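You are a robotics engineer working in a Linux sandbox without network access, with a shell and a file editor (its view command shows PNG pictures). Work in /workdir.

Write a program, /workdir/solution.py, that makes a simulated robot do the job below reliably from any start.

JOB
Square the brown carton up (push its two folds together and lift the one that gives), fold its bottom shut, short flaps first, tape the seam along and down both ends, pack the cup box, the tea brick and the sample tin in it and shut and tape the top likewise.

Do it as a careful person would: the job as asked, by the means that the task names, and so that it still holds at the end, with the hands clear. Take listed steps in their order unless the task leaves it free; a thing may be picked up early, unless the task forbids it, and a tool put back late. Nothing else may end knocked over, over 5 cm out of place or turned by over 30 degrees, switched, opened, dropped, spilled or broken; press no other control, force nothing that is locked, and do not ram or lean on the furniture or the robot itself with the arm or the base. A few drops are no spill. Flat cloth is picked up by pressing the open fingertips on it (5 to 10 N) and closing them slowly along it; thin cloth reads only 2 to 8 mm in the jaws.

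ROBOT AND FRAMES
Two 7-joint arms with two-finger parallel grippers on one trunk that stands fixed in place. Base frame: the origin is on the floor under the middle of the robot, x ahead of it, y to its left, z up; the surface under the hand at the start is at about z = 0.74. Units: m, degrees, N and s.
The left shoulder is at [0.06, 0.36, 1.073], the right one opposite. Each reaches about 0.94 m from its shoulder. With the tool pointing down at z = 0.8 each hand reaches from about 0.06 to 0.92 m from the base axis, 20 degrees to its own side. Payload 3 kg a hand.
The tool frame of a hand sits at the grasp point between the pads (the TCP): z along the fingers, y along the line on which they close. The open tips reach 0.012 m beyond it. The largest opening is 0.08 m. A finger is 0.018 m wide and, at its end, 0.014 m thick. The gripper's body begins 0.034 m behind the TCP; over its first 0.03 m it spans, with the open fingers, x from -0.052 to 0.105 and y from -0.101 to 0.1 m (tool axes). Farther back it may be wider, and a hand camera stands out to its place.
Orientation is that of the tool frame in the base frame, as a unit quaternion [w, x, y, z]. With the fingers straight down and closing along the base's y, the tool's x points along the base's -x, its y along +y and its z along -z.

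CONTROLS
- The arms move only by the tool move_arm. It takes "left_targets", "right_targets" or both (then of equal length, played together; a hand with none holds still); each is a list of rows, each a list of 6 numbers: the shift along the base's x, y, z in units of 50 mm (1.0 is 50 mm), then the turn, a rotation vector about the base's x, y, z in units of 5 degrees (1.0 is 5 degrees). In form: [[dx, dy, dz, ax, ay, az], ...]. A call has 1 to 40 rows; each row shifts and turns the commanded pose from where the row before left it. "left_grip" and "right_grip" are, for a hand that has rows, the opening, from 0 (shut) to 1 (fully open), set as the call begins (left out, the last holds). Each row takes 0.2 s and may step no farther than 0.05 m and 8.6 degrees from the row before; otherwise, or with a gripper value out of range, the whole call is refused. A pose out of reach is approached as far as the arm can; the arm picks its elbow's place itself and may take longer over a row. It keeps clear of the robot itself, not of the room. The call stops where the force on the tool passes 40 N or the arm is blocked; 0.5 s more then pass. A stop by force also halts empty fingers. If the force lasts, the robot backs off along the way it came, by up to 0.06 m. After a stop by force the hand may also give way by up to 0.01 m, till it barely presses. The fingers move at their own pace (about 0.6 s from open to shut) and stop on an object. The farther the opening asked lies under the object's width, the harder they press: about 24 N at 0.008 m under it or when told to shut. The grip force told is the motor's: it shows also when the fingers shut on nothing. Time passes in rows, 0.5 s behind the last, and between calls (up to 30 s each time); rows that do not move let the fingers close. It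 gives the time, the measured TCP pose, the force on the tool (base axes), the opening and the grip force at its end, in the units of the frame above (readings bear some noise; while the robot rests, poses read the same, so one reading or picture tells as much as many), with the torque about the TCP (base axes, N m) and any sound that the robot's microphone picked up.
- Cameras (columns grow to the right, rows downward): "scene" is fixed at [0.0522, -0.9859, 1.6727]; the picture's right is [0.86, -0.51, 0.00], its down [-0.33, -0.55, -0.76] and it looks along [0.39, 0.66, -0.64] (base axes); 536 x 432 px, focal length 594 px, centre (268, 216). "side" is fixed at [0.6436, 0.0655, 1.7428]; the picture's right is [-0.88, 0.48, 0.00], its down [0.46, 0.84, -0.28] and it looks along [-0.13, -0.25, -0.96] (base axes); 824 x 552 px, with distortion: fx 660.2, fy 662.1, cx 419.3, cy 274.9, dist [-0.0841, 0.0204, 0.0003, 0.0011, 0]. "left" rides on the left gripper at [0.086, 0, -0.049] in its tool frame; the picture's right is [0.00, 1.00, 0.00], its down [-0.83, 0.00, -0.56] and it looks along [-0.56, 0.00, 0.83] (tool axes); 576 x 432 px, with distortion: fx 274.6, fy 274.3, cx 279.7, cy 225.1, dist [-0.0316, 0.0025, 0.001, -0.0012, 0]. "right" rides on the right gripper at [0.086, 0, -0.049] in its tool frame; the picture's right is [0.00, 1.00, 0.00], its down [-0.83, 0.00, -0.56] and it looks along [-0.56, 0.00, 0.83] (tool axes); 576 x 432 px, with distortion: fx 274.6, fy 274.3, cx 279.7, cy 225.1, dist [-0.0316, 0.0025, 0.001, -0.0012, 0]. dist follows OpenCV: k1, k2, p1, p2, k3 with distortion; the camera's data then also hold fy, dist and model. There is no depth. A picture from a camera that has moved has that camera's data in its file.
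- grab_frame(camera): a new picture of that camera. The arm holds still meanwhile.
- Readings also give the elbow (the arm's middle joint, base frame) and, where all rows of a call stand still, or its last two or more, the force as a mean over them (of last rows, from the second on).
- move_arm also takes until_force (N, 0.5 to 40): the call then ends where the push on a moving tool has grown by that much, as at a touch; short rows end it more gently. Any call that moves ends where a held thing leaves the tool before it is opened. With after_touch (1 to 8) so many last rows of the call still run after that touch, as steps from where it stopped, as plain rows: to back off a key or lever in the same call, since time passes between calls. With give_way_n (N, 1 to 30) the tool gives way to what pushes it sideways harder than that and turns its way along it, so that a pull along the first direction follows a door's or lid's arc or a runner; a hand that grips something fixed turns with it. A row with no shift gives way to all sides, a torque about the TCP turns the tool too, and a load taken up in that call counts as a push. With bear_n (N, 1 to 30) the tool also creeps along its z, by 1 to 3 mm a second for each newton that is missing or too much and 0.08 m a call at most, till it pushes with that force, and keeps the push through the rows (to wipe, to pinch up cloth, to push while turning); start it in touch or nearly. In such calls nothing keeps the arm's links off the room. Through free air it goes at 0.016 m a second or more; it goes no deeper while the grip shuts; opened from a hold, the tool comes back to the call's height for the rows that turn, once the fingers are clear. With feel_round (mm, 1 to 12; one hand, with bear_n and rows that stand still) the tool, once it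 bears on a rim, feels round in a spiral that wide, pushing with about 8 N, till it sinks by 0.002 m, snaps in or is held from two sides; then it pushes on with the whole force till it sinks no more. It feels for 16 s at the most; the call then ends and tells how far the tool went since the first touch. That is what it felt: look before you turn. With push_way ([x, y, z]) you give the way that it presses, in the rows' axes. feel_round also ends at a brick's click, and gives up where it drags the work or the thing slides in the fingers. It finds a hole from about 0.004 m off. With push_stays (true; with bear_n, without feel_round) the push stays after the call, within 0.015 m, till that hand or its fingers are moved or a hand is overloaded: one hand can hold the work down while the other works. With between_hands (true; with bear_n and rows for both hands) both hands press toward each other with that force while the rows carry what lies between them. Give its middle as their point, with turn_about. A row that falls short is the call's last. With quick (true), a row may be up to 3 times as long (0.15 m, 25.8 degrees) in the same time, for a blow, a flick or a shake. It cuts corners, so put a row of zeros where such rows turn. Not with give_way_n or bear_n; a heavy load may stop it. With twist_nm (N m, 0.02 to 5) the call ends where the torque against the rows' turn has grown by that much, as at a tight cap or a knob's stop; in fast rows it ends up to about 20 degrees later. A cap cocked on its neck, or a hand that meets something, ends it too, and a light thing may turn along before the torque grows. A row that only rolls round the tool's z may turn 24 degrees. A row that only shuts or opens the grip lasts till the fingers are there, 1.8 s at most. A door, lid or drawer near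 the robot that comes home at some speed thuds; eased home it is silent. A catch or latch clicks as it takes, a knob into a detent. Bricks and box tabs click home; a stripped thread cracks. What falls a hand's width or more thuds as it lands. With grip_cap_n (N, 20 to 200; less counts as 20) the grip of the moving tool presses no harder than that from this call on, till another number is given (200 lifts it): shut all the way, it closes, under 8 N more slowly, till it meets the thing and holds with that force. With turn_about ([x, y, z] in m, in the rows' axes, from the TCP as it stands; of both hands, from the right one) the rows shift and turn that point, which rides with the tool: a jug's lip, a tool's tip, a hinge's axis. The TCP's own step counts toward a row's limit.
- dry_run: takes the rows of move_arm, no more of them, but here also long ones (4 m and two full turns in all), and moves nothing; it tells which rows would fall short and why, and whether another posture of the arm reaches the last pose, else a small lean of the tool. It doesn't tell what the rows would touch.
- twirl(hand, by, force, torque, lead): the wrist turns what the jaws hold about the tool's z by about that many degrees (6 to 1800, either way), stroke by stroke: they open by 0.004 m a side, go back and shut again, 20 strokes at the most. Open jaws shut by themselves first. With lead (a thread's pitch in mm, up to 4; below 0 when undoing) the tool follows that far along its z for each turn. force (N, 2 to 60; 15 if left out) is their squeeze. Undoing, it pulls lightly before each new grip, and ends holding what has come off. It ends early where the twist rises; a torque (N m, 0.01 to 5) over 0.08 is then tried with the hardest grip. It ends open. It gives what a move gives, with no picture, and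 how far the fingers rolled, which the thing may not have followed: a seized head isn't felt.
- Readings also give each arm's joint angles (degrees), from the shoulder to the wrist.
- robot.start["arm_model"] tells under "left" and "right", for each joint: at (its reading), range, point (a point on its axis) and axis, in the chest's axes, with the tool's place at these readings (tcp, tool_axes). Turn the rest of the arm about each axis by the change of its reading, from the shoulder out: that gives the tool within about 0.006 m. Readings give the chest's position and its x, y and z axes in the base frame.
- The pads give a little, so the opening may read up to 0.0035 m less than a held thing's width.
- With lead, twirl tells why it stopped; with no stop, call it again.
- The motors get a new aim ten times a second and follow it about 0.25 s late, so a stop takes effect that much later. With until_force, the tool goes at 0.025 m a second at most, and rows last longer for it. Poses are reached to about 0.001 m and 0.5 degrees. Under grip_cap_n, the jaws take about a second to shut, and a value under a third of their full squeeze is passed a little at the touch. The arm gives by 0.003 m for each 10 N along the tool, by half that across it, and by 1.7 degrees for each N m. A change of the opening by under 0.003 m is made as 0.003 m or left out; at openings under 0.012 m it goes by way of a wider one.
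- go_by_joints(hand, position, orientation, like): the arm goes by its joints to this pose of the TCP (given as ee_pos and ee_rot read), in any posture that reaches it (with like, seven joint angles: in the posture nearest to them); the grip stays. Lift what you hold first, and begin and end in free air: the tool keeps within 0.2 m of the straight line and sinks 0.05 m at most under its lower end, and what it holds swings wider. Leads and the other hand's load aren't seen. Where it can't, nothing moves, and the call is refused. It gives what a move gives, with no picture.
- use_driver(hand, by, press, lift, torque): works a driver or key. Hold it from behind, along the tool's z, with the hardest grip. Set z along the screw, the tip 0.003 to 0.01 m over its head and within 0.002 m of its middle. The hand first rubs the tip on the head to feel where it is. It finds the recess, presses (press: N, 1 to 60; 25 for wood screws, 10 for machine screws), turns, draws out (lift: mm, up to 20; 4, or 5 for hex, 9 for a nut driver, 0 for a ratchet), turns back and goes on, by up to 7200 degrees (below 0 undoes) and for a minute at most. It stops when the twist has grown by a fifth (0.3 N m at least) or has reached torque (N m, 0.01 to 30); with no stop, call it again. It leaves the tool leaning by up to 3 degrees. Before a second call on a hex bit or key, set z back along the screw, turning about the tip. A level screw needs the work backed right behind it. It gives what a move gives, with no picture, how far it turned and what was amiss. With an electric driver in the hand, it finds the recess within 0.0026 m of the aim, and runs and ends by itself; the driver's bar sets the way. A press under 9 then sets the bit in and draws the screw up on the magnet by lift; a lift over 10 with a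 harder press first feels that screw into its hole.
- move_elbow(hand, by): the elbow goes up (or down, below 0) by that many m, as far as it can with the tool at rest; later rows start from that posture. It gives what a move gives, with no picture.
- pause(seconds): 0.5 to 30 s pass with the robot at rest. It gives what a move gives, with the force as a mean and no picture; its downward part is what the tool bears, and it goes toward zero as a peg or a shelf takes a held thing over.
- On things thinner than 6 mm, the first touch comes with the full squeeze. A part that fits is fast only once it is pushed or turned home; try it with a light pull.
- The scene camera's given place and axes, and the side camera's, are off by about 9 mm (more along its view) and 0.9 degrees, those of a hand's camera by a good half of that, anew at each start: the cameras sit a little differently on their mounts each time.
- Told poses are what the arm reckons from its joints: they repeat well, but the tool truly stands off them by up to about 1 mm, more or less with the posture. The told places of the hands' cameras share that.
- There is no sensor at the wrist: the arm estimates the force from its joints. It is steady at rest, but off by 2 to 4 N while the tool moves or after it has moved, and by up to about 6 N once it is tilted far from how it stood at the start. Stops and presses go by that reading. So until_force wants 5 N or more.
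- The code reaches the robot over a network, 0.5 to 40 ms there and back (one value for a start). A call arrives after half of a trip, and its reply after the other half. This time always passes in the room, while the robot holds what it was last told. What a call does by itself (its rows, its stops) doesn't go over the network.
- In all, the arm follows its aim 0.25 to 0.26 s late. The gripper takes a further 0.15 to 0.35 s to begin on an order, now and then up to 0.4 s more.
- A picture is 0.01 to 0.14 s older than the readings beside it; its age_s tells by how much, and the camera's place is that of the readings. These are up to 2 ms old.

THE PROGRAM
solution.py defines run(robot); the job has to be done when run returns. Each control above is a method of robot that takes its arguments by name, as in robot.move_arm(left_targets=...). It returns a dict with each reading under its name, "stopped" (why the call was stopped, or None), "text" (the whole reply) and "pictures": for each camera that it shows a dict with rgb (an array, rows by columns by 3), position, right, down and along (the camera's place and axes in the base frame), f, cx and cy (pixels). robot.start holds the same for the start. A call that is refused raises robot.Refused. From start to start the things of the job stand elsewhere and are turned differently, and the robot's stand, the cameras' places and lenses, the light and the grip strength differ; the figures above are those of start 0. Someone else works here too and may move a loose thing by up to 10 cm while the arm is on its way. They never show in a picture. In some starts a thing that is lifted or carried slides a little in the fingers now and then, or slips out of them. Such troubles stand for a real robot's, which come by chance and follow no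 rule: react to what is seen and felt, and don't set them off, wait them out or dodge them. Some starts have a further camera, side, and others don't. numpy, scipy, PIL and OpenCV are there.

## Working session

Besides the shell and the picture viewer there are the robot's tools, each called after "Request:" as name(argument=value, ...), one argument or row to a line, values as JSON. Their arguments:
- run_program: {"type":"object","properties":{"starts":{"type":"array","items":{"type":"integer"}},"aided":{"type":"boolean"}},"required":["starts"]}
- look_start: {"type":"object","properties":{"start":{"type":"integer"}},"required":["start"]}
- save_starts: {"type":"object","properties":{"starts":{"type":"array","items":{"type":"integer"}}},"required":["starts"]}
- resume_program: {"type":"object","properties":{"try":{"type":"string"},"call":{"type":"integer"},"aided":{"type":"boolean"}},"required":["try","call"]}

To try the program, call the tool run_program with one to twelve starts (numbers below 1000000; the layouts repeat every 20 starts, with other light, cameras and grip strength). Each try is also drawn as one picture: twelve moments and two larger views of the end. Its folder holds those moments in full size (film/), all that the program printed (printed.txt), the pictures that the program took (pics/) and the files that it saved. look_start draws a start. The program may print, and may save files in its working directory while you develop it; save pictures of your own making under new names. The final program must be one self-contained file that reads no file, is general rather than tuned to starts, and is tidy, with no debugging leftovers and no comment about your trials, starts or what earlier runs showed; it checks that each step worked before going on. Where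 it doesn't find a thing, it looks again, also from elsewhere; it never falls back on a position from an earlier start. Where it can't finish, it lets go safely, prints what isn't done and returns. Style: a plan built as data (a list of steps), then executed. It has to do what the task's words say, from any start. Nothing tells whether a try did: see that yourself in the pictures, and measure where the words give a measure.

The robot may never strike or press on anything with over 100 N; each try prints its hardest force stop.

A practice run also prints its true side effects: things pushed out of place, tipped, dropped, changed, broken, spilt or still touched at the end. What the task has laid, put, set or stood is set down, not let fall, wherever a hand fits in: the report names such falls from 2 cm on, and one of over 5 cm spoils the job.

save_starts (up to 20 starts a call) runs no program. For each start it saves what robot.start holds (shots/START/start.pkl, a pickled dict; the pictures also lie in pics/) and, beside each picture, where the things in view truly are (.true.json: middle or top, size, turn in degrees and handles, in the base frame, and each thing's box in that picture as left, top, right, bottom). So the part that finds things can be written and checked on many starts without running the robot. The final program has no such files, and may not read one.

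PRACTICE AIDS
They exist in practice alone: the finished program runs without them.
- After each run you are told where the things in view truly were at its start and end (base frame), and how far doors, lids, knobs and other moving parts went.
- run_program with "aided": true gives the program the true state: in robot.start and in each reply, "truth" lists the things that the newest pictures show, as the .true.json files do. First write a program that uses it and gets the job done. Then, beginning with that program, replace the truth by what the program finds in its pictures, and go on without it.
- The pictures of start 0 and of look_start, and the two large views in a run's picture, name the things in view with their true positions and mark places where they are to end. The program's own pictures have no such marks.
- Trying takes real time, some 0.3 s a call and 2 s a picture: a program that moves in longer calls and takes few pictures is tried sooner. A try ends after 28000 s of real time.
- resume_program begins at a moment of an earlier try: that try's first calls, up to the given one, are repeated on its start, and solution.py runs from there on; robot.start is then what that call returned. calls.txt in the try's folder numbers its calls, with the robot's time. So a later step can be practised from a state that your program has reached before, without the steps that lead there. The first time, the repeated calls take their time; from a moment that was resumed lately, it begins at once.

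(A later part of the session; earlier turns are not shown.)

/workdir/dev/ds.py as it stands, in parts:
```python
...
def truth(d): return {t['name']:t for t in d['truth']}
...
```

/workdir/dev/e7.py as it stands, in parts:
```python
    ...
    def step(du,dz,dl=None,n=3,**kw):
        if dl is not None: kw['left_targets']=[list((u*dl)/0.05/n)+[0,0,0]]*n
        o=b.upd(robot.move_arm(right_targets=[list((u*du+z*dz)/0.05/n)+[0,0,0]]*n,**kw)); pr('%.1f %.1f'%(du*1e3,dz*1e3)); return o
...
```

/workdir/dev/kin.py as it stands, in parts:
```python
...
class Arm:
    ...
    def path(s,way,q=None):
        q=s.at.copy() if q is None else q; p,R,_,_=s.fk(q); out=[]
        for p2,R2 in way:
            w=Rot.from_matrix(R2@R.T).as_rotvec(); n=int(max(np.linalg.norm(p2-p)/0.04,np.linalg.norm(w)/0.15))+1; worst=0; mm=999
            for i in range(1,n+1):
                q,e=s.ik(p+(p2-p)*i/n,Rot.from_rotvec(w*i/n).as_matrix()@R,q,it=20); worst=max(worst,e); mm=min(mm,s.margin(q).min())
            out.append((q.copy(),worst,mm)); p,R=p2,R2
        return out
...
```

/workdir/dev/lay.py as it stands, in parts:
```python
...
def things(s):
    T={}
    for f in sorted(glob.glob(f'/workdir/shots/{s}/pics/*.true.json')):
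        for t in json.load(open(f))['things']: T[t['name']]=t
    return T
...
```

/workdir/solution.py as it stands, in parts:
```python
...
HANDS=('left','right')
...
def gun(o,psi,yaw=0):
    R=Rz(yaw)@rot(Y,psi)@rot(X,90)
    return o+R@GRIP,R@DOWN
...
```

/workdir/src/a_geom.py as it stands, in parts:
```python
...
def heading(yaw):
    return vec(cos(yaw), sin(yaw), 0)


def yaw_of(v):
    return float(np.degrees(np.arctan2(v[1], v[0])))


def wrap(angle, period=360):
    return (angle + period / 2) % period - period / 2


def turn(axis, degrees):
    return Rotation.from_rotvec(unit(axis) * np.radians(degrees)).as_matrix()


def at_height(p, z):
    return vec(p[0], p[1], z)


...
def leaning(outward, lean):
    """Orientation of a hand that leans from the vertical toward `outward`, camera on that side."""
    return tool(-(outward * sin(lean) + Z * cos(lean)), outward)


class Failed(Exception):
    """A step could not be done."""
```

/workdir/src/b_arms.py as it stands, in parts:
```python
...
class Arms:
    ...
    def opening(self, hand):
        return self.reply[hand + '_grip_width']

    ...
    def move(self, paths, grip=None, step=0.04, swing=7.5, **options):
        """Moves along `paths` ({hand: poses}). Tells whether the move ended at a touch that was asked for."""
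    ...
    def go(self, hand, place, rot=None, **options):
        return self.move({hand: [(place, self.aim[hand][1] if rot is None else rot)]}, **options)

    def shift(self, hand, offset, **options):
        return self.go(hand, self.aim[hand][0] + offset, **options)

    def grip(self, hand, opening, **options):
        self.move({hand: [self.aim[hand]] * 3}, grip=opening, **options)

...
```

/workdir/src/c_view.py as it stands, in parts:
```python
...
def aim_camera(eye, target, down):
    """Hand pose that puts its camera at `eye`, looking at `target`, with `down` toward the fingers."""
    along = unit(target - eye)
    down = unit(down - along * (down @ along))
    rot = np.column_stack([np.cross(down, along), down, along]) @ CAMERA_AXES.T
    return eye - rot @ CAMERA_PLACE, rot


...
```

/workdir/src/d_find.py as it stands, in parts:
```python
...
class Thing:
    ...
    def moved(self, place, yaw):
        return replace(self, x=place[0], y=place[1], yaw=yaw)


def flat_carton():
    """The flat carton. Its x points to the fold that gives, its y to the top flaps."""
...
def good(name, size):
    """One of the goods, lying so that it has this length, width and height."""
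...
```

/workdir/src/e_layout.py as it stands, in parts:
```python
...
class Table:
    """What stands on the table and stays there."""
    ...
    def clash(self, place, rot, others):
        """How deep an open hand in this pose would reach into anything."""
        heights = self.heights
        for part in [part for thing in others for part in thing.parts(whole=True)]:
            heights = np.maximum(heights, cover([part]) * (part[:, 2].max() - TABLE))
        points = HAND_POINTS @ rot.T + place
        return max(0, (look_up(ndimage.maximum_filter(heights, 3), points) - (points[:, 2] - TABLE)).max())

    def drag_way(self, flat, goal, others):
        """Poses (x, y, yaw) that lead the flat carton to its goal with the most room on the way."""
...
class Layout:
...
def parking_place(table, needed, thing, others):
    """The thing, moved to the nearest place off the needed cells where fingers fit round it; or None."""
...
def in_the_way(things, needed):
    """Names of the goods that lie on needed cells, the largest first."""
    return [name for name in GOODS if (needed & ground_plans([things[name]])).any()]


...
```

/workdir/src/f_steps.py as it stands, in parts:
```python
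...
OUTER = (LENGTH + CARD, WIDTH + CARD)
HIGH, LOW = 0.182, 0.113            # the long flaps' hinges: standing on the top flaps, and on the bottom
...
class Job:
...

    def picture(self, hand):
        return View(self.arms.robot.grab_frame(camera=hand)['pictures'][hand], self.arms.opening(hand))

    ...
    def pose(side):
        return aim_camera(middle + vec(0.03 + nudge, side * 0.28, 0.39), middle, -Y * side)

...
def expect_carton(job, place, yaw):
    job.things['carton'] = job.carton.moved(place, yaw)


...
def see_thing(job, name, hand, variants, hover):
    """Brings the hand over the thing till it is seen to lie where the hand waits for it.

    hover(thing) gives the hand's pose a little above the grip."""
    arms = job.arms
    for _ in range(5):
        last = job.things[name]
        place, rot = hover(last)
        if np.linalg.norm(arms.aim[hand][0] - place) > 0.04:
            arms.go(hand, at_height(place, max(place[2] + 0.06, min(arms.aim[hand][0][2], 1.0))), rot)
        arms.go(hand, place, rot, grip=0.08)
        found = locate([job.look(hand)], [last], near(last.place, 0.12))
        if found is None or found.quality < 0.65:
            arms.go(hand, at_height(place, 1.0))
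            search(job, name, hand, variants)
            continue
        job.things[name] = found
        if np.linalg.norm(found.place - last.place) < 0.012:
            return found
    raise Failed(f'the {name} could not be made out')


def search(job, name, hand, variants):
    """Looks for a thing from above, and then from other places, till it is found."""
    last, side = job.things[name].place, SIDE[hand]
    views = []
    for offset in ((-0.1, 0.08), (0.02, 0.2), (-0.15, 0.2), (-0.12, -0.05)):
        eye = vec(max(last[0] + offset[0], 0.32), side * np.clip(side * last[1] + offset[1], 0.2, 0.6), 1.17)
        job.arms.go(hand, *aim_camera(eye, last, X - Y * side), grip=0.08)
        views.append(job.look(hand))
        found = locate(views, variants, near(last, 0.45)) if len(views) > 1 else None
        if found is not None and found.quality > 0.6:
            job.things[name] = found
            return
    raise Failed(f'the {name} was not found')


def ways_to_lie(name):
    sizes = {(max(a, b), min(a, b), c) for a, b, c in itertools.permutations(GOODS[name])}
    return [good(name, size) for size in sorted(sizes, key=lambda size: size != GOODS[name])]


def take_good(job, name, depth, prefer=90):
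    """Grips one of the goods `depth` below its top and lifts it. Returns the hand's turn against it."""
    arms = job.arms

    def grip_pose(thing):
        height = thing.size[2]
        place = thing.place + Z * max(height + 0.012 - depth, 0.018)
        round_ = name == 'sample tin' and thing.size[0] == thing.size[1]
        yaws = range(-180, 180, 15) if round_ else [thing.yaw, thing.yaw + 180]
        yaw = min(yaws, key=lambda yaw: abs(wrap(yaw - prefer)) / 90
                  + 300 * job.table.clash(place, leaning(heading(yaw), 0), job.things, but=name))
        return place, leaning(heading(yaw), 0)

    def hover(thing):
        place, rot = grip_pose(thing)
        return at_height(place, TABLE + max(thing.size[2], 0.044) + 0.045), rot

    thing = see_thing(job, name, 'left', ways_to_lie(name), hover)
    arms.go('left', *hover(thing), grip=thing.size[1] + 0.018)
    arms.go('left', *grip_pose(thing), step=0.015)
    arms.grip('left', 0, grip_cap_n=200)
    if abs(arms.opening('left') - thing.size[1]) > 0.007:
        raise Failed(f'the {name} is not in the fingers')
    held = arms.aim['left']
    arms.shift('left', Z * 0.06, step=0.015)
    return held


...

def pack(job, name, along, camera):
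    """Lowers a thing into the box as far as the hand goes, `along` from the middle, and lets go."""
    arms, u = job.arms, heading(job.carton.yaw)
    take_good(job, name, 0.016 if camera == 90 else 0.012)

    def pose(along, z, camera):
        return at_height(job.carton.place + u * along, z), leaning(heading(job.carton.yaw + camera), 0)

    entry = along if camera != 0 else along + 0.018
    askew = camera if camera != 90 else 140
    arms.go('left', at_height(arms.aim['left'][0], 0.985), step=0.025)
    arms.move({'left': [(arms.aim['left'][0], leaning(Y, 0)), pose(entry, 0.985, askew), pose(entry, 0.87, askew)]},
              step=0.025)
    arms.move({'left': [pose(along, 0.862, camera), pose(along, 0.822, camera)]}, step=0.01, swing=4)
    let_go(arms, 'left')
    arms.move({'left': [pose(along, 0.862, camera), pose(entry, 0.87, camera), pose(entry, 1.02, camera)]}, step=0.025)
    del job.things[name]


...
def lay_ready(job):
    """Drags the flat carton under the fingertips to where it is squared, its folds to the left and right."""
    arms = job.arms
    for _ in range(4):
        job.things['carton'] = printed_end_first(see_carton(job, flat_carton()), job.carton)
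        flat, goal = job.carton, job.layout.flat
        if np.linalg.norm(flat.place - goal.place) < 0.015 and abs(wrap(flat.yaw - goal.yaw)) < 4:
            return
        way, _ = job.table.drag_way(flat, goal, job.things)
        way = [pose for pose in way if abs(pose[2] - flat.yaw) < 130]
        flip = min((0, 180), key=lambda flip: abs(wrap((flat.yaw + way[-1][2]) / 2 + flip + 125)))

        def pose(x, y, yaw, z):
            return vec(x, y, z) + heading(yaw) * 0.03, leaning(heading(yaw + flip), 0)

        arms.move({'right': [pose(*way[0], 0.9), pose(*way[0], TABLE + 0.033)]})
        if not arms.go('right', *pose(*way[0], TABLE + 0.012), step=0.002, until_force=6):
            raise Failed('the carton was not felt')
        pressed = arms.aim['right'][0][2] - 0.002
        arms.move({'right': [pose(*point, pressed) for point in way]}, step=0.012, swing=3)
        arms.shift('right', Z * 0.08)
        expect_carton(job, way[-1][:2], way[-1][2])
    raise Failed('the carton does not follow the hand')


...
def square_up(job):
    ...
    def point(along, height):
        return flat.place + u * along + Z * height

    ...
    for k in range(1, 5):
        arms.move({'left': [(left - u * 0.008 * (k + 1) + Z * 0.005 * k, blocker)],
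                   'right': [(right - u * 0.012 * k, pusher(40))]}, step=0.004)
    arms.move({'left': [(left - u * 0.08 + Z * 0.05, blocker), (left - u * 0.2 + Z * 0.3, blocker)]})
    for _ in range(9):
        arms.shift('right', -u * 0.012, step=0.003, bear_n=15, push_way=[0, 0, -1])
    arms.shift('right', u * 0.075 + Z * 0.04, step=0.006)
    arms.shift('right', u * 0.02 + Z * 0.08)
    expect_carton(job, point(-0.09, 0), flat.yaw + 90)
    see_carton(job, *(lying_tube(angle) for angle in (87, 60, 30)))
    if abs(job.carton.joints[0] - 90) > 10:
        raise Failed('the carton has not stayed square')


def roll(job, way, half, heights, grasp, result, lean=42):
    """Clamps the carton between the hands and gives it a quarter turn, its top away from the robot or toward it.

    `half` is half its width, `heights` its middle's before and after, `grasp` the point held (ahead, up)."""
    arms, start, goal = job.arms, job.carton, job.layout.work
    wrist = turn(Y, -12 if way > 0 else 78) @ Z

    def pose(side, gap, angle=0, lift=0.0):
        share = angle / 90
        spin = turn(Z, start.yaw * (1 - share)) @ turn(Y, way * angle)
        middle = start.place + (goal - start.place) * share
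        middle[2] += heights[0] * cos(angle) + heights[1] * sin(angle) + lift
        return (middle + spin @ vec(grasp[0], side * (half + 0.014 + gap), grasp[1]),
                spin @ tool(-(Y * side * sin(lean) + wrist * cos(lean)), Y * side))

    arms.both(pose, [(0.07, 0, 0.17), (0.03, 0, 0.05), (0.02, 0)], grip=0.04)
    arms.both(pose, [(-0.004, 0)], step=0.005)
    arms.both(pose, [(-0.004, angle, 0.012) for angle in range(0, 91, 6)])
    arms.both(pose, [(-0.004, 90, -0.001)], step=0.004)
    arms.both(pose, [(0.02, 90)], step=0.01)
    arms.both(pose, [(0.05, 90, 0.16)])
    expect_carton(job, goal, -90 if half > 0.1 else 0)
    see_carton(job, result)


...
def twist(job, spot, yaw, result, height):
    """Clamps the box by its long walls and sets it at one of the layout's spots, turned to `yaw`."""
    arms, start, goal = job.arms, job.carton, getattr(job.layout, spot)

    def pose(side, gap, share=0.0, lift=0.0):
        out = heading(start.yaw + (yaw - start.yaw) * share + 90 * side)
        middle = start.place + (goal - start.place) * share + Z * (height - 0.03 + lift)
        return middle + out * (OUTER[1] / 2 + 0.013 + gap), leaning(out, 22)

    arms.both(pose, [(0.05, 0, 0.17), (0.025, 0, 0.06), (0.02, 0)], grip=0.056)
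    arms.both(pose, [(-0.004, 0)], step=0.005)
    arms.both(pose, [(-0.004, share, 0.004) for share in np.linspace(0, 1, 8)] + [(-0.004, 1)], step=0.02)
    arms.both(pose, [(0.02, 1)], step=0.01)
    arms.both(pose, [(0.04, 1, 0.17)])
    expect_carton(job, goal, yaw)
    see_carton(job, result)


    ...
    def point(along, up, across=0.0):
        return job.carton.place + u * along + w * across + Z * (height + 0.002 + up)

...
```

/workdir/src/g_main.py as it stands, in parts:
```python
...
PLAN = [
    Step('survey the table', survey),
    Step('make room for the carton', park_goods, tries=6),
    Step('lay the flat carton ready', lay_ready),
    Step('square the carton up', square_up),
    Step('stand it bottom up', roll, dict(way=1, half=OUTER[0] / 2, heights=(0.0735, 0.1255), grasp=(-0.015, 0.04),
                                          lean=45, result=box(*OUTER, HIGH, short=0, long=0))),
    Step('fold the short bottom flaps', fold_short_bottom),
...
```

```bash
cd /workdir; python3 - <<'EOF'
import re
p='src/b_arms.py'; s=open(p).read()
s=s.replace('''    def shift(self, hand, offset''','''    def swivel(self, hand, place, rot, **options):
        """Goes to a pose with the fingers downward, turning the way round that the wrist allows."""
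        last_place, last_rot = self.aim[hand]
        rolls = [wrap(SIDE[hand] * yaw_of(r[:, 0]) - 110) + 110 for r in (last_rot, rot)]
        halfway = [((last_place + place) / 2, leaning(heading(SIDE[hand] * np.mean(rolls)), 0))]
        self.move({hand: halfway * int(np.ptp(rolls) > 150) + [(place, rot)]}, **options)

    def shift(self, hand, offset''')
open(p,'w').write(s)

p='src/f_steps.py'; s=open(p).read()
s=s.replace('''    def picture(self, hand):''','''    def others(self, name):
        return [thing for key, thing in self.things.items() if key != name]

    def picture(self, hand):''')
a=s.index('def take_good('); b=s.index('def pack(')
s=s[:a]+'''def grip_on_good(job, name, thing, depth):
    """The left hand's pose that reaches `depth` below the thing's top and has the most room."""
    place = thing.place + Z * max(thing.size[2] + 0.012 - depth, 0.018)
    upright_tin = name == 'sample tin' and thing.size[0] == thing.size[1]
    yaws = range(-15, 250, 15) if upright_tin else [wrap(thing.yaw + half - 115) + 115 for half in (0, 180)]

    def cost(yaw):
        beyond_reach = max(abs(yaw - 115) - 135, 0)
        return abs(yaw - 90) / 90 + beyond_reach + 300 * job.table.clash(place, leaning(heading(yaw), 0), job.others(name))

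    return place, leaning(heading(min(yaws, key=cost)), 0)


def take_good(job, name, depth):
    """Grips one of the goods `depth` below its top and lifts it."""
    arms = job.arms

    def hover(thing):
        place, rot = grip_on_good(job, name, thing, depth)
        return at_height(place, TABLE + max(thing.size[2], 0.044) + 0.045), rot

    thing = see_thing(job, name, 'left', ways_to_lie(name), hover)
    arms.swivel('left', *hover(thing), grip=thing.size[1] + 0.018)
    arms.go('left', *grip_on_good(job, name, thing, depth), step=0.015)
    arms.grip('left', 0, grip_cap_n=200)
    if abs(arms.opening('left') - thing.size[1]) > 0.007:
        raise Failed(f'the {name} is not in the fingers')
    arms.shift('left', Z * 0.06, step=0.015)


def let_go(arms, hand):
    arms.grip(hand, arms.opening(hand) + 0.012)


def park_goods(job):
    """Sets aside those of the goods that lie where the carton or the hands have to go."""
    arms = job.arms
    for name in in_the_way(job.things, job.layout.needed):
        parked = parking_place(job.table, job.layout.needed, job.things[name], job.others(name))
        if parked is None:
            raise Failed(f'there is no room for the {name}')
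        take_good(job, name, 0.028)
        place, rot = grip_on_good(job, name, parked, 0.028)
        arms.swivel('left', place + Z * 0.06, rot, step=0.025)
        arms.go('left', place + Z * 0.001, step=0.015)
        let_go(arms, 'left')
        arms.go('left', at_height(place, 0.9))
        job.things[name] = parked


'''+s[b:]
s=s.replace('''            arms.go(hand, at_height(place, max(place[2] + 0.06, min(arms.aim[hand][0][2], 1.0))), rot)
        arms.go(hand, place, rot, grip=0.08)''','''            arms.swivel(hand, at_height(place, max(place[2] + 0.06, min(arms.aim[hand][0][2], 1.0))), rot)
        arms.swivel(hand, place, rot, grip=0.08)''')
s=s.replace("job.arms.go(hand, *aim_camera(eye, last, X - Y * side), grip=0.08)","job.arms.swivel(hand, *aim_camera(eye, last, X - Y * side), grip=0.08)")
s=s.replace("way, _ = job.table.drag_way(flat, goal, job.things)","way = job.table.drag_way(flat, goal, job.others('carton'))")
s=s.replace("expect_carton(job, point(-0.09, 0), flat.yaw + 90)","expect_carton(job, flat.place - FLAT_FROM_WORK, flat.yaw + 90)")
s=s.replace("def roll(job, way, half, heights, grasp, result, lean=42):","def roll(job, way, half, heights, grasp, result, lean=42, yaw=0):")
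s=s.replace("expect_carton(job, goal, -90 if half > 0.1 else 0)","expect_carton(job, goal, yaw)")
s=s.replace("arms.move({'right': [pose(*way[0], 0.9), pose(*way[0], TABLE + 0.033)]})","arms.swivel('right', *pose(*way[0], 0.9))\n        arms.go('right', *pose(*way[0], TABLE + 0.033))")
open(p,'w').write(s)
p='src/g_main.py'; s=open(p).read()
s=s.replace("lean=45, result=box(*OUTER, HIGH, short=0, long=0))","lean=45, yaw=-90, result=box(*OUTER, HIGH, short=0, long=0))")
open(p,'w').write(s)
EOF
cat > dev/hook.py <<'EOF'


# ================================================================= DEV HOOK
import pickle, base64, time, traceback
np.set_printoptions(precision=3, suppress=True, linewidth=200)
LOG = open('log.txt', 'w')
def log(*a): print(*a, file=LOG, flush=True)
class Proxy:
    def __init__(s, r, n=0):
        s._r = r; s.start = r.start; s.Refused = r.Refused; s.n = n; s.truth = {}; s.last = r.start; s.fresh = {}
    def __getattr__(s, k):
        f = getattr(s._r, k)
        def call(**kw):
            o = f(**kw); s.n += 1; s.last = o
            for t in o.get('truth') or []: s.truth[t['name']] = t; s.fresh[t['name']] = t
            if k == 'grab_frame':
                log(f'   .{s.n} pic {kw["camera"]}')
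            else:
                hs = [h for h in HANDS if h + '_targets' in kw or kw.get('hand') == h] or HANDS
                log(f'   .{s.n} {o["clock"]:.0f}s {k[:4]}', *[f"{h[0]}{np.array(o[h+'_ee_pos'])} F{np.round(o[h+'_wrist_force']).astype(int)} g{o[h+'_grip_width']*1000:.0f} q{np.round(o[h+'_joint angles']).astype(int)}" for h in hs], (o.get('stopped') or '')[:60], o.get('heard') or '', angles(o))
            return o
        return call
def angles(o):
    T = {t['name']: t for t in o.get('truth') or []} if 'clock' in o else o
    return ' '.join(''.join(w[0] for w in k.split()[2:]) + '=%d' % t['now'] for k, t in sorted(T.items()) if 'now' in t and 'carton' in k and abs(t['now']) > 1.5 and 'back wall' not in k and 'left wall' not in k)
def true_carton(T, flat):
    g = lambda n: vec(*T['brown carton' + n]['centre'])
    if flat and 'brown carton' in T: return g('') + heading(T['brown carton']['yaw']) * 0.07, T['brown carton']['yaw']
    for a, b in ((' left wall', ' right wall'), ('', ' back wall')):
        if 'brown carton' + a in T and 'brown carton' + b in T and 'centre' in T['brown carton' + a]:
            d = g(b) - g(a)
            if np.hypot(*d[:2]) > 0.1: return (g(a) + g(b)) / 2, yaw_of(d)
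    return None
_see = see_carton
def see_carton(job, *variants):
    P = job.arms.robot; P.fresh = {}; t0 = time.process_time()
    try:
        return _see(job, *variants)
    finally:
        c = job.carton; tc = true_carton(P.fresh, variants[0].period == 180 and not variants[0].joints)
        log('  SEE carton %.3f %.3f %.1f' % (c.x, c.y, c.yaw), 'q%.2f' % c.quality, np.round(c.joints), 'err', None if tc is None else (np.round((c.place - tc[0])[:2] * 1000, 1), round(wrap(c.yaw - tc[1], 90), 1)), angles(P.fresh), 'cpu %.1f' % (time.process_time() - t0))
_locate = locate
def locate(views, variants, allowed):
    f = _locate(views, variants, allowed)
    log('    locate', variants[0].colours[0], None if f is None else '%.4f %.4f %.1f q%.2f %s' % (f.x, f.y, f.yaw, f.quality, np.round(f.joints)))
    return f
_thing = see_thing
def see_thing(job, name, *a):
    c = _thing(job, name, *a); t = job.arms.robot.truth.get('red tape gun' if 'gun' in name else name)
    if t:
        p = vec(*t['centre']) - ('gun' in name) * turn(Z, t['yaw']) @ vec(-0.1415, 0.0505, 0)
        log('  SEE', name, 'q%.2f' % c.quality, 'err', np.round((c.place - p)[:2] * 1000, 1), round(wrap(c.yaw - t['yaw'], c.period), 1), 'tilt', t['tilt'])
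    return c
def dump(job, index):
    th = lambda t: None if t is None else (t.x, t.y, t.yaw, t.size, t.joints)
    L = job.layout
    S = {k: v for k, v in vars(job).items() if k not in ('arms', 'things', 'layout', 'gun_rest', 'table')}
    pickle.dump(dict(index=index, n=job.arms.robot.n, rest=S, things={k: th(t) for k, t in job.things.items()}, gun=th(job.gun_rest), aim=job.arms.aim,
                     table=job.table and vars(job.table), layout=L and (L.work, L.taping, th(L.flat), L.needed)), open(f'state_{index}.pkl', 'wb'))
def restore(job, S):
    mv = lambda t, v: None if v is None else t.moved(v[:2], v[2])
    vars(job).update(S['rest']); job.table = Table.__new__(Table); vars(job.table).update(S['table']); job.arms.aim = S['aim']
    for k, v in S['things'].items():
        job.things[k] = mv(good(k, v[3]) if k in GOODS else gun() if 'gun' in k else flat_carton() if S['index'] < 4 else box(*OUTER, LOW), v)
    job.gun_rest = mv(gun(), S['gun']); w, t, f, n = S['layout']; job.layout = Layout(w, t, mv(flat_carton(), f), n)
def wrap_step(index, step):
    action = step.action
    def act(job, **kw):
        if job.arms.robot.at != index: dump(job, index)
        job.arms.robot.at = index
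        log(f'STEP {index} {step.text} call {job.arms.robot.n} t={job.arms.reply["clock"]:.0f}')
        try: action(job, **kw)
        except Failed as e:
            log('  FAILED', e); raise
        if index == 0: log('  layout', job.layout.work, job.layout.taping, 'edge', job.table.edge, {k: (round(t.x, 3), round(t.y, 3), round(t.yaw)) for k, t in job.things.items()})
    step.action = act
_run, _Job = run, Job
def run(robot):
    global Job
    S = pickle.loads(zlib.decompress(base64.b64decode(STATE))) if STATE else None
    P = Proxy(robot, S['n'] if S else 0); P.at = -1
    for i, s in enumerate(PLAN): wrap_step(i, s)
    del PLAN[STOP:]
    jobs = []
    def Job(arms):
        job = _Job(arms); jobs.append(job)
        if S: restore(job, S)
        return job
    if S: del PLAN[:S['index']]
    try: _run(P)
    except Exception: log(traceback.format_exc()); print(traceback.format_exc()[-600:])
    if P.at == STOP - 1: dump(jobs[0], STOP)
    log('END call', P.n, P.last['clock'], angles(P.truth))
import zlib
EOF
cat > dv.py <<'EOF'
#!/usr/bin/env python3
# dv.py [STOP] [RUN INDEX] : build dev solution; with RUN INDEX resume state
import sys,glob,zlib,base64,pickle,os,py_compile
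a=sys.argv[1:]; stop=int(a[0]) if a else 99; st=''
if len(a)>2:
    d=sorted(glob.glob('/workdir/runs/'+a[1]+'*'))[-1]; raw=open(f'{d}/state_{a[2]}.pkl','rb').read(); st=base64.b64encode(zlib.compress(raw)).decode(); print(os.path.basename(d),'call',pickle.loads(raw)['n'])
s=''.join(open(f).read() for f in sorted(glob.glob('/workdir/src/*.py')))+open('/workdir/dev/hook.py').read()+f'STOP={stop}\nSTATE={st!r}\n'
if os.environ.get('X'): s+=open(os.environ['X']).read()
open('/workdir/solution.py','w').write(s); py_compile.compile('/workdir/solution.py',doraise=True)
EOF
chmod +x dv.py; ./dv.py
```

```text
(no output)
```

Request:
run_program(
  starts=[21,24],
  aided=true,
)

```text
start 21: the program ran to its end; ended at 308 s after 181 calls; force stops 1, the hardest at 46 N; side effects: none; picture: runs/047_start21/film.png
truly, at the start (base frame, m): brown carton middle [0.546, -0.034, 0.742], turned -115.0 degrees; cup box middle [0.459, 0.288, 0.762], turned 7.0 degrees; brown carton inside top [0.501, -0.014, 0.813], turned -115.0 degrees; tea brick middle [0.612, 0.246, 0.753], turned 105.0 degrees; sample tin middle [0.501, 0.175, 0.762], turned 63.0 degrees; brown carton back top flap middle [0.571, -0.2, 0.751], turned to 0.0 degrees (shut 90.0, open 0.0); brown carton front top flap middle [0.629, -0.073, 0.742], turned to 0.0 degrees (shut 90.0, open 0.0); brown carton left top flap middle [0.638, -0.044, 0.748], turned to 0.0 degrees (shut 90.0, open 0.0); brown carton back wall middle [0.488, -0.161, 0.751], turned to 178.0 degrees (shut 90.0, open 0.0); brown carton left wall middle [0.559, -0.007, 0.748], turned to 2.0 degrees (shut 90.0, open 0.0); brown carton right top flap middle [0.554, -0.225, 0.744], turned to -0.0 degrees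 (shut 90.0, open 0.0); brown carton right wall middle [0.475, -0.189, 0.744], turned to 2.0 degrees (shut 90.0, open 0.0); brown carton back bottom flap middle [0.405, -0.123, 0.751], turned to 0.0 degrees (shut 90.0, open 0.0); brown carton left bottom flap middle [0.479, 0.03, 0.748], turned to 0.0 degrees (shut 90.0, open 0.0); brown carton front bottom flap middle [0.463, 0.004, 0.742], turned to 0.0 degrees (shut 90.0, open 0.0); small caddy middle [0.573, 0.415, 0.765], turned 90.0 degrees
truly, at the end (base frame, m): brown carton middle [0.521, -0.116, 0.866], turned 39.0 degrees; cup box middle [0.459, 0.288, 0.762], turned 7.0 degrees; brown carton inside top [0.476, -0.06, 0.916], turned 39.0 degrees; tea brick middle [0.612, 0.246, 0.753], turned 105.0 degrees; sample tin middle [0.55, 0.32, 0.762], turned -12.0 degrees; brown carton front bottom flap middle [0.499, -0.088, 0.922], turned to 90.3 degrees (shut 90.0, open 0.0); brown carton right bottom flap middle [0.529, -0.015, 0.918], turned to 90.7 degrees (shut 90.0, open 0.0); brown carton back bottom flap middle [0.459, -0.028, 0.922], turned to 90.3 degrees (shut 90.0, open 0.0); brown carton left bottom flap middle [0.428, -0.101, 0.918], turned to 90.9 degrees (shut 90.0, open 0.0); brown carton right wall middle [0.558, 0.006, 0.866], turned to 87.2 degrees (shut 90.0, open 0.0); brown carton back wall middle [0.436, 0.0, 0.866], turned to 92.8 degrees (shut 90.0, open 0.0); brown carton left wall middle [0.399, -0.122, 0.866], turned to 87.2 degrees (shut 90.0, open 0.0); brown carton front top flap middle [0.521, -0.116, 0.775], turned to -0.7 degrees (shut 90.0, open 0.0); brown carton right top flap middle [0.558, 0.005, 0.779], turned to -0.0 degrees (shut 90.0, open 0.0); brown carton back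 top flap middle [0.437, -0.001, 0.775], turned to 1.5 degrees (shut 90.0, open 0.0); brown carton left top flap middle [0.4, -0.121, 0.779], turned to 1.4 degrees (shut 90.0, open 0.0)
truly, parts that move: brown carton back top flap turns from 90 (shut) to 0 (open) degrees: 0 at the start, 0 to 2.7 on the way, 1.5 at the end; brown carton front top flap turns from 90 (shut) to 0 (open) degrees: 0 at the start, -0.7 to 2 on the way, -0.7 at the end; brown carton left top flap turns from 90 (shut) to 0 (open) degrees: 0 at the start, 0 to 1.4 on the way, 1.4 at the end; brown carton back wall turns from 90 (shut) to 0 (open) degrees: 178 at the start, 45 to 178 on the way, 92.8 at the end; brown carton left wall turns from 90 (shut) to 0 (open) degrees: 2 at the start, 2 to 135 on the way, 87.2 at the end; brown carton right top flap turns from 90 (shut) to 0 (open) degrees: -0 at the start, -0 to -0 on the way, -0 at the end; brown carton right wall turns from 90 (shut) to 0 (open) degrees: 2 at the start, 2 to 135 on the way, 87.2 at the end; brown carton back bottom flap turns from 90 (shut) to 0 (open) degrees: 0 at the start, 0 to 90.4 on the way, 90.3 at the end
tape the bottom: stopped in row 4 (right hand): the force on the tool passed its limit at 46 N (the readings are from after the stop); the commanded pose is now the measured one
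tape the bottom: the right hand fell short of its aim
tape the bottom: the right hand fell short of its aim
tape the bottom: the right hand fell short of its aim
Not done: tape the bottom; set it straight; roll it onto its end; roll it upright; open its top; pack the cup box; pack the sample tin; pack the tea brick; fold the short top flaps; fold the long top flaps; set it for taping; tape the top

start 24: the program ran to its end; ended at 401 s after 234 calls; force stops 1, the hardest at 40 N; side effects: none; picture: runs/047_start24/film.png
truly, at the start (base frame, m): brown carton middle [0.436, -0.173, 0.742], turned -62.0 degrees; cup box middle [0.354, 0.088, 0.762], turned -161.0 degrees; brown carton inside top [0.392, -0.196, 0.813], turned -62.0 degrees; tea brick middle [0.478, 0.023, 0.753], turned 61.0 degrees; sample tin middle [0.589, 0.126, 0.762], turned 29.0 degrees; brown carton back wall middle [0.501, -0.296, 0.751], turned to 178.0 degrees (shut 90.0, open 0.0); brown carton back bottom flap middle [0.421, -0.339, 0.751], turned to 0.0 degrees (shut 90.0, open 0.0); brown carton back top flap middle [0.582, -0.253, 0.751], turned to 0.0 degrees (shut 90.0, open 0.0); brown carton left wall middle [0.421, -0.146, 0.748], turned to 2.0 degrees (shut 90.0, open 0.0); brown carton front bottom flap middle [0.355, -0.216, 0.742], turned to 0.0 degrees (shut 90.0, open 0.0); brown carton front top flap middle [0.516, -0.13, 0.742], turned to 0.0 degrees (shut 90.0, open 0.0); brown carton left bottom flap middle [0.344, -0.187, 0.748], turned to 0.0 degrees (shut 90.0, open 0.0); brown carton left top flap middle [0.499, -0.105, 0.748], turned to 0.0 degrees (shut 90.0, open 0.0); small caddy middle [0.523, 0.265, 0.765], turned 90.0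 degrees; clay lid rest middle [0.37, 0.275, 0.753], turned 90.0 degrees; celadon cup middle [0.445, 0.32, 0.755], turned 90.0 degrees
truly, at the end (base frame, m): brown carton middle [0.505, -0.146, 0.797], turned -179.0 degrees; cup box middle [0.401, 0.196, 0.762], turned 180.0 degrees; brown carton inside top [0.504, -0.075, 0.748], turned -179.0 degrees; tea brick middle [0.63, 0.195, 0.753], turned 0.0 degrees; sample tin middle [0.712, 0.197, 0.762], turned 88.0 degrees; brown carton back top flap middle [0.497, 0.002, 0.888], turned to -7.8 degrees (shut 90.0, open 0.0); brown carton front top flap middle [0.505, -0.152, 0.888], turned to -8.7 degrees (shut 90.0, open 0.0); brown carton left top flap middle [0.602, -0.074, 0.885], turned to 0.8 degrees (shut 90.0, open 0.0); brown carton right top flap middle [0.399, -0.076, 0.885], turned to -0.0 degrees (shut 90.0, open 0.0); brown carton back wall middle [0.497, -0.003, 0.797], turned to 92.7 degrees (shut 90.0, open 0.0); brown carton left wall middle [0.602, -0.073, 0.797], turned to 87.3 degrees (shut 90.0, open 0.0); brown carton right wall middle [0.399, -0.076, 0.797], turned to 87.3 degrees (shut 90.0, open 0.0); brown carton back bottom flap middle [0.497, -0.039, 0.742], turned to 90.2 degrees (shut 90.0, open 0.0); brown carton front bottom flap middle [0.504, -0.111, 0.742], turned to 90.3 degrees (shut 90.0, open 0.0); brown carton left bottom flap middle [0.567, -0.076, 0.746], turned to 89.9 degrees (shut 90.0, open 0.0); brown carton right bottom flap middle [0.434, -0.074, 0.746], turned to 89.9 degrees (shut 90.0, open 0.0)
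truly, parts that move: brown carton back wall turns from 90 (shut) to 0 (open) degrees: 178 at the start, 45 to 178 on the way, 92.7 at the end; brown carton back bottom flap turns from 90 (shut) to 0 (open) degrees: 0 at the start, 0 to 90.4 on the way, 90.2 at the end; brown carton back top flap turns from 90 (shut) to 0 (open) degrees: 0 at the start, -21.8 to 1.6 on the way, -7.8 at the end; brown carton left wall turns from 90 (shut) to 0 (open) degrees: 2 at the start, 2 to 135 on the way, 87.3 at the end; brown carton front bottom flap turns from 90 (shut) to 0 (open) degrees: 0 at the start, 0 to 90.3 on the way, 90.3 at the end; brown carton front top flap turns from 90 (shut) to 0 (open) degrees: 0 at the start, -22.3 to 2.5 on the way, -8.7 at the end; brown carton left bottom flap turns from 90 (shut) to 0 (open) degrees: 0 at the start, 0 to 150.1 on the way, 89.9 at the end; brown carton left top flap turns from 90 (shut) to 0 (open) degrees: 0 at the start, 0 to 0.8 on the way, 0.8 at the end
open its top: stopped in row 6 (right hand): the force on the tool passed its limit at 40 N (the readings are from after the stop); the commanded pose is now the measured one
Not done: open its top; pack the cup box; pack the sample tin; pack the tea brick; fold the short top flaps; fold the long top flaps; set it for taping; tape the top
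```

```bash
cd /workdir; for s in 21 24; do grep -E "^STEP|SEE|FAILED|layout|^END" runs/047_start$s/log.txt | cut -c1-170; echo; done
```

```text
STEP 0 survey the table call 0 t=0
  layout [ 0.5   -0.052  0.74 ] [ 0.46 -0.1   0.74] edge 0.3520000000000002 {'carton': (np.float64(0.516), np.float64(-0.099), -115), 'tape gun': (np.float64(0.681), np.f
STEP 1 make room for the carton call 12 t=9
  SEE sample tin q0.71 err [-0.5 -2.1] -38.8 tilt 0
STEP 2 lay the flat carton ready call 23 t=29
  SEE carton 0.517 -0.099 -114.8 q0.90 [] err (array([ 0.1, -1.2]), np.float64(0.2)) rw=2 cpu 0.3
  SEE carton 0.503 -0.100 -92.7 q0.92 [] err (array([ 0.6, -0.9]), np.float64(0.3)) rw=2 cpu 0.3
STEP 3 square the carton up call 37 t=49
  SEE carton 0.504 -0.045 -2.8 q0.81 [85.] err (array([-0.9, -0. ]), np.float64(0.3)) rw=84 cpu 1.3
STEP 4 stand it bottom up call 70 t=96
  SEE carton 0.503 -0.046 -87.9 q0.85 [ 7.  3.  1.  1. -0.] err (array([ 0.3, -0.6]), np.float64(0.1)) btf=1 rw=81 cpu 1.4
STEP 5 fold the short bottom flaps call 83 t=118
  SEE carton 0.503 -0.046 -86.9 q0.73 [ 1. -2.  1.] err (array([1.7, 0.4]), np.float64(0.0)) lbf=91 rbf=90 rw=88 cpu 0.4
STEP 6 turn its seam away from the robot call 93 t=146
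  SEE carton 0.500 -0.051 -0.5 q0.76 [ 2.  1. -1.] err (array([-1.3,  0.7]), np.float64(-0.5)) lbf=91 rbf=90 rw=87 cpu 0.5
STEP 7 fold the long bottom flaps call 101 t=160
  SEE carton 0.499 -0.053 -0.0 q0.80 [ 3. 47. 51.] err (array([-1.1, -0.7]), np.float64(0.3)) bbf=50 fbf=50 lbf=91 rbf=90 rw=87 cpu 0.4
STEP 8 set it for taping call 110 t=183
  SEE carton 0.460 -0.101 30.6 q0.86 [ 3. 48. 52.] err (array([-0.7, -1.5]), np.float64(0.5)) bbf=50 fbf=50 lbf=91 rbf=90 rw=87 cpu 0.4
STEP 9 tape the bottom call 119 t=195
  SEE tape gun q0.89 err [-0.  -0.4] 0.1 tilt 0
  FAILED stopped in row 4 (right hand): the force on the tool passed its limit at 46 N (the readings are from after the stop); the commanded pose is now the measured one
STEP 9 tape the bottom call 149 t=267
  FAILED the right hand fell short of its aim
STEP 9 tape the bottom call 160 t=281
  FAILED the right hand fell short of its aim
STEP 9 tape the bottom call 170 t=294
  FAILED the right hand fell short of its aim
END call 181 308.2 bbf=90 fbf=90 lbf=90 rbf=90 rw=87

STEP 0 survey the table call 0 t=0
  layout [ 0.5   -0.076  0.74 ] [ 0.46 -0.1   0.74] edge 0.30000000000000016 {'carton': (np.float64(0.469), np.float64(-0.238), -62), 'tape gun': (np.float64(0.67), np.fl
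STEP 1 make room for the carton call 12 t=9
  SEE cup box q0.90 err [-1.1  0.3] 0.1 tilt 0
  SEE tea brick q0.95 err [ 0.  -1.3] 0.2 tilt 0
  SEE sample tin q0.66 err [ 0.2 -1.7] -13.3 tilt 0
STEP 2 lay the flat carton ready call 45 t=61
  SEE carton 0.469 -0.236 -61.9 q0.97 [] err (array([-0.1, -1.6]), np.float64(0.1)) rw=2 cpu 0.3
  SEE carton 0.491 -0.143 -70.8 q0.94 [] err (array([-0.4, -2. ]), np.float64(0.2)) rw=2 cpu 0.3
  SEE carton 0.497 -0.125 -85.1 q0.92 [] err (array([-0.6, -1.9]), np.float64(-0.1)) rw=2 cpu 0.3
  SEE carton 0.499 -0.124 -89.0 q0.92 [] err (array([-0.6, -1.7]), np.float64(0.0)) rw=2 cpu 0.3
STEP 3 square the carton up call 75 t=102
  SEE carton 0.496 -0.071 1.6 q0.85 [85.] err (array([ 0.2, -2.6]), np.float64(0.2)) rw=85 cpu 1.1
STEP 4 stand it bottom up call 109 t=150
  SEE carton 0.500 -0.075 -89.9 q0.84 [-0.  1. -0.  0. -1.] err (array([-0.5, -0.6]), np.float64(0.1)) rw=89 cpu 1.3
STEP 5 fold the short bottom flaps call 121 t=170
  SEE carton 0.500 -0.074 -89.0 q0.78 [-0. -1.  1.] err (array([ 0.4, -0.8]), np.float64(0.2)) lbf=90 rbf=90 rw=89 cpu 0.4
STEP 6 turn its seam away from the robot call 131 t=199
  SEE carton 0.501 -0.079 -0.0 q0.81 [ 3.  1. -1.] err (array([ 0.1, -1.6]), np.float64(-0.0)) lbf=90 rbf=90 rw=87 cpu 0.5
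STEP 7 fold the long bottom flaps call 139 t=212
  SEE carton 0.501 -0.082 0.2 q0.76 [ 4. 52. 51.] err (array([-0.3, -1.4]), np.float64(0.2)) bbf=50 fbf=50 lbf=90 rbf=90 rw=87 cpu 0.4
STEP 8 set it for taping call 148 t=235
  SEE carton 0.460 -0.103 31.0 q0.87 [ 5. 49. 50.] err (array([ 0. , -1.6]), np.float64(0.9)) bbf=50 fbf=50 lbf=90 rbf=90 rw=87 cpu 0.4
STEP 9 tape the bottom call 157 t=247
  SEE tape gun q0.92 err [-1.4 -0.1] 0.0 tilt 0
  SEE carton 0.461 -0.101 32.2 q0.86 [5.] err (array([-0.6, -0.7]), np.float64(1.5)) bbf=90 fbf=90 lbf=90 rbf=90 rw=87 cpu 0.3
STEP 10 set it straight call 196 t=338
  SEE carton 0.501 -0.077 -0.4 q0.74 [4.] err (array([-0.1, -0.1]), np.float64(-0.1)) bbf=90 fbf=90 lbf=90 rbf=90 rw=87 cpu 0.3
STEP 11 roll it onto its end call 204 t=349
  SEE carton 0.498 -0.077 1.5 q0.67 [-0.] err (array([33.1, -1.1]), np.float64(1.5)) bbf=90 fbf=90 lbf=90 rbf=90 rw=87 cpu 0.6
STEP 12 roll it upright call 217 t=369
  SEE carton 0.503 -0.077 0.3 q0.93 [-2.  1.  0.  2. -0.] err (array([ 0.9, -1.3]), np.float64(0.6)) rw=87 cpu 0.5
STEP 13 open its top call 227 t=389
  FAILED stopped in row 6 (right hand): the force on the tool passed its limit at 40 N (the readings are from after the stop); the commanded pose is now the measured one
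END call 234 400.8 bbf=90 btf=-7 fbf=90 ftf=-8 lbf=89 rbf=89 rw=87
```

```bash
cd /workdir; awk '/^STEP 9/{c++} c==1' runs/047_start21/log.txt | cut -c1-200 | head -40; echo;  awk '/^STEP 13/{c++} c==1' runs/047_start24/log.txt | cut -c1-220 | head -12
```

```text
STEP 9 tape the bottom call 119 t=195
   .120 199s move r[ 0.505 -0.395  0.999] F[-2  0 -1] g80 q[ -9  -4   3 132   2  67   5]   bbf=50 fbf=50 lbf=91 rbf=90 rw=87
   .121 201s move r[ 0.506 -0.396  0.829] F[-1  0  3] g80 q[ -8  16   3 137   2  42   5]   bbf=50 fbf=50 lbf=91 rbf=90
   .122 pic right
    locate red 0.6809 -0.4672 348.1 q0.89 []
  SEE tape gun q0.89 err [-0.  -0.4] 0.1 tilt 0
   .123 202s move r[ 0.505 -0.396  0.828] F[-1  0  1] g48 q[ -8  16   3 137   2  42   5]   bbf=50 fbf=50 lbf=91 rbf=90
   .124 203s move r[ 0.505 -0.396  0.768] F[0 1 0] g48 q[ -8  25   3 135   1  35   5]   bbf=50 fbf=50 lbf=91 rbf=90
   .125 205s move r[ 0.505 -0.396  0.768] F[0 2 1] g22 q[ -8  25   3 135   1  35   5]   bbf=50 fbf=50 lbf=91 rbf=90
   .126 206s paus l[0.486 0.093 1.173] F[-1  0  1] g80 q[ 40  -9  -9 113   2  79 -59] r[ 0.505 -0.396  0.768] F[0 1 0] g22 q[ -8  25   3 135   1  35   5]   bbf=50 fbf=50 lbf=91 rbf=90
   .127 207s move r[ 0.505 -0.396  0.828] F[-2  0 -4] g22 q[ -8  16   3 137   1  43   6]   bbf=50 fbf=50 lbf=91 rbf=90
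   .128 209s move r[ 0.505 -0.396  0.928] F[-2  1 -4] g22 q[ -8   3   3 136   2  56   5]   bbf=50 fbf=50 lbf=91 rbf=90
   .129 212s move r[ 0.555 -0.301  1.189] F[-4  3 -5] g22 q[-20  29   7  90  65 141   6]   bbf=50 fbf=50 lbf=91 rbf=90 rw=87
   .130 215s move l[ 0.404 -0.134  1.   ] F[0 1 0] g76 q[ 50  13   5 112  -2  55 -93]   bbf=50 fbf=50 lbf=91 rbf=90 rw=87
   .131 216s move l[ 0.404 -0.134  0.961] F[-1  0  4] g76 q[ 50  16   5 114  -2  50 -93]   bbf=56 fbf=52 lbf=91 rbf=90 rw=87
   .132 217s move l[ 0.405 -0.135  0.936] F[ 0 -1 10] g47 q[ 50  18   5 115  -2  46 -92]   bbf=90 fbf=89 lbf=90 rbf=90 rw=87
   .133 222s move r[0.671 0.024 1.023] F[-2  3 -4] g22 q[ 4 53 15 77 85 99 82]   bbf=90 fbf=90 lbf=90 rbf=90 rw=87
   .134 223s move r[0.664 0.02  1.012] F[-1  1 -5] g22 q[ 4 53 15 79 85 99 80]   bbf=90 fbf=90 lbf=90 rbf=90 rw=87
   .135 226s move r[0.657 0.015 1.014] F[ 4  4 -5] g22 q[ 3 51 15 81 85 99 77]   bbf=90 fbf=90 lbf=90 rbf=90 rw=87
   .136 229s move r[0.657 0.016 1.067] F[ 4  4 -6] g22 q[ 2 46 16 83 86 98 82]  rip, rip bbf=90 fbf=90 lbf=90 rbf=90 rw=87
   .137 233s move r[ 0.574 -0.033  1.13 ] F[-3  2 -6] g22 q[ -4  30  18 101  83 108  55]  rip bbf=90 fbf=90 lbf=90 rbf=90 rw=87
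   .138 238s move r[ 0.574 -0.032  1.121] F[-2  3  2] g22 q[ -4  31  18 101  83 108  55]   bbf=90 fbf=90 lbf=90 rbf=90 rw=87
   .139 239s move r[ 0.561 -0.041  1.123] F[0 2 3] g22 q[ -5  28  18 104  83 109  51]   bbf=90 fbf=90 lbf=90 rbf=90 rw=87
   .140 241s move l[0.419 0.108 1.094] F[-1  0  2] g48 q[  43  -20   -8  136   -3   64 -112]   bbf=90 fbf=90 lbf=90 rbf=90 rw=87
   .141 250s move r[ 0.373 -0.154  1.082] F[-2  0  2] g22 q[-13   8  15 135  61 120 -17]  rip, rip, rip, rip bbf=90 fbf=90 lbf=90 rbf=90 rw=87
   .142 256s move r[ 0.24  -0.232  1.033] F[14  9  4] g22 q[-18  -5  10 156  43 118 -51]  rip, rip, rip, rip bbf=90 fbf=90 lbf=90 rbf=90 rw=87
   .143 258s move l[ 0.52  -0.065  0.985] F[0 2 2] g68 q[  46   18   -3  107    1   55 -107]   bbf=90 fbf=90 lbf=90 rbf=90 rw=87
   .144 259s move l[ 0.521 -0.066  0.936] F[-3  1 17] g68 q[  47   22   -5  109    2   49 -108]   bbf=90 fbf=90 ftf=2 lbf=90 rbf=90 rw=87
   .145 261s move r[ 0.24  -0.235  1.03 ] F[ 10   5 -10] g22 q[-18  -4   9 156  43 117 -53] stopped in row 4 (right hand): the force on the tool passed   bbf=90 fbf=90 ftf=1 lbf=90 rbf=90 rw=87
  FAILED stopped in row 4 (right hand): the force on the tool passed its limit at 46 N (the readings are from after the stop); the commanded pose is now the measured one
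   .146 262s move l[ 0.521 -0.066  0.936] F[-2  1  2] g80 q[  47   22   -5  109    2   49 -108]   bbf=90 fbf=90 ftf=1 lbf=90 rbf=90 rw=87
   .147 264s move l[ 0.522 -0.066  1.059] F[0 1 2] g80 q[  46   14   -4  102    1   64 -107]   bbf=90 fbf=90 ftf=1 lbf=90 rbf=90 rw=87
   .148 266s move r[ 0.242 -0.235  1.029] F[-1  3 -4] g80 q[-18  -4   9 156  43 117 -53]   bbf=90 fbf=90 ftf=1 lbf=90 rbf=90 rw=87
   .149 267s move r[ 0.238 -0.236  1.049] F[  2   3 -13] g80 q[-18  -8   9 157  43 120 -51]   bbf=90 fbf=90 ftf=1 lbf=90 rbf=90 rw=87

STEP 13 open its top call 227 t=389
   .228 391s move l[ 0.504 -0.031  0.962] F[-1 -1  1] g32 q[ 37  10   2 127  37  32 -81] r[ 0.503 -0.122  0.963] F[1 1 1] g32 q[ 19  -1   5 140  39  37 -97]   bbf=90 fbf=90 lbf=90 rbf=90 rw=87
   .229 392s move l[ 0.503 -0.031  0.906] F[-1 -1  2] g32 q[ 39  17   2 127  45  26 -89] r[ 0.503 -0.122  0.906] F[1 0 2] g32 q[  19    6    6  140   46   31 -104]   bbf=90 fbf=90 lbf=90 rbf=90 rw=87
   .230 394s move l[0.503 0.005 0.907] F[-1 -2  6] g32 q[ 36  14   1 131  46  27 -92] r[ 0.503 -0.156  0.908] F[1 4 3] g32 q[  17    4    5  142   45   33 -107] stopped in row 6 (right hand): the force on the tool passed
  FAILED stopped in row 6 (right hand): the force on the tool passed its limit at 40 N (the readings are from after the stop); the commanded pose is now the measured one
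   .231 396s move l[0.503 0.004 0.909] F[ 1 -3  2] g80 q[ 36  14   1 131  46  27 -92]   bbf=90 btf=-21 fbf=90 ftf=-21 lbf=90 rbf=90 rw=87
   .232 398s move l[0.503 0.005 1.048] F[-1 -1  0] g80 q[ 36  -1  -1 128  30  42 -76]   bbf=90 btf=-7 fbf=90 ftf=-8 lbf=90 rbf=90 rw=87
   .233 400s move r[ 0.503 -0.157  0.907] F[2 0 2] g80 q[  17    4    5  142   46   33 -108]   bbf=90 btf=-7 fbf=90 ftf=-9 lbf=89 rbf=89 rw=87
   .234 401s move r[ 0.503 -0.158  1.049] F[0 0 1] g80 q[ 15 -12   3 138  32  50 -92]   bbf=90 btf=-7 fbf=90 ftf=-8 lbf=89 rbf=89 rw=87
END call 234 400.8 bbf=90 btf=-7 fbf=90 ftf=-8 lbf=89 rbf=89 rw=87
```

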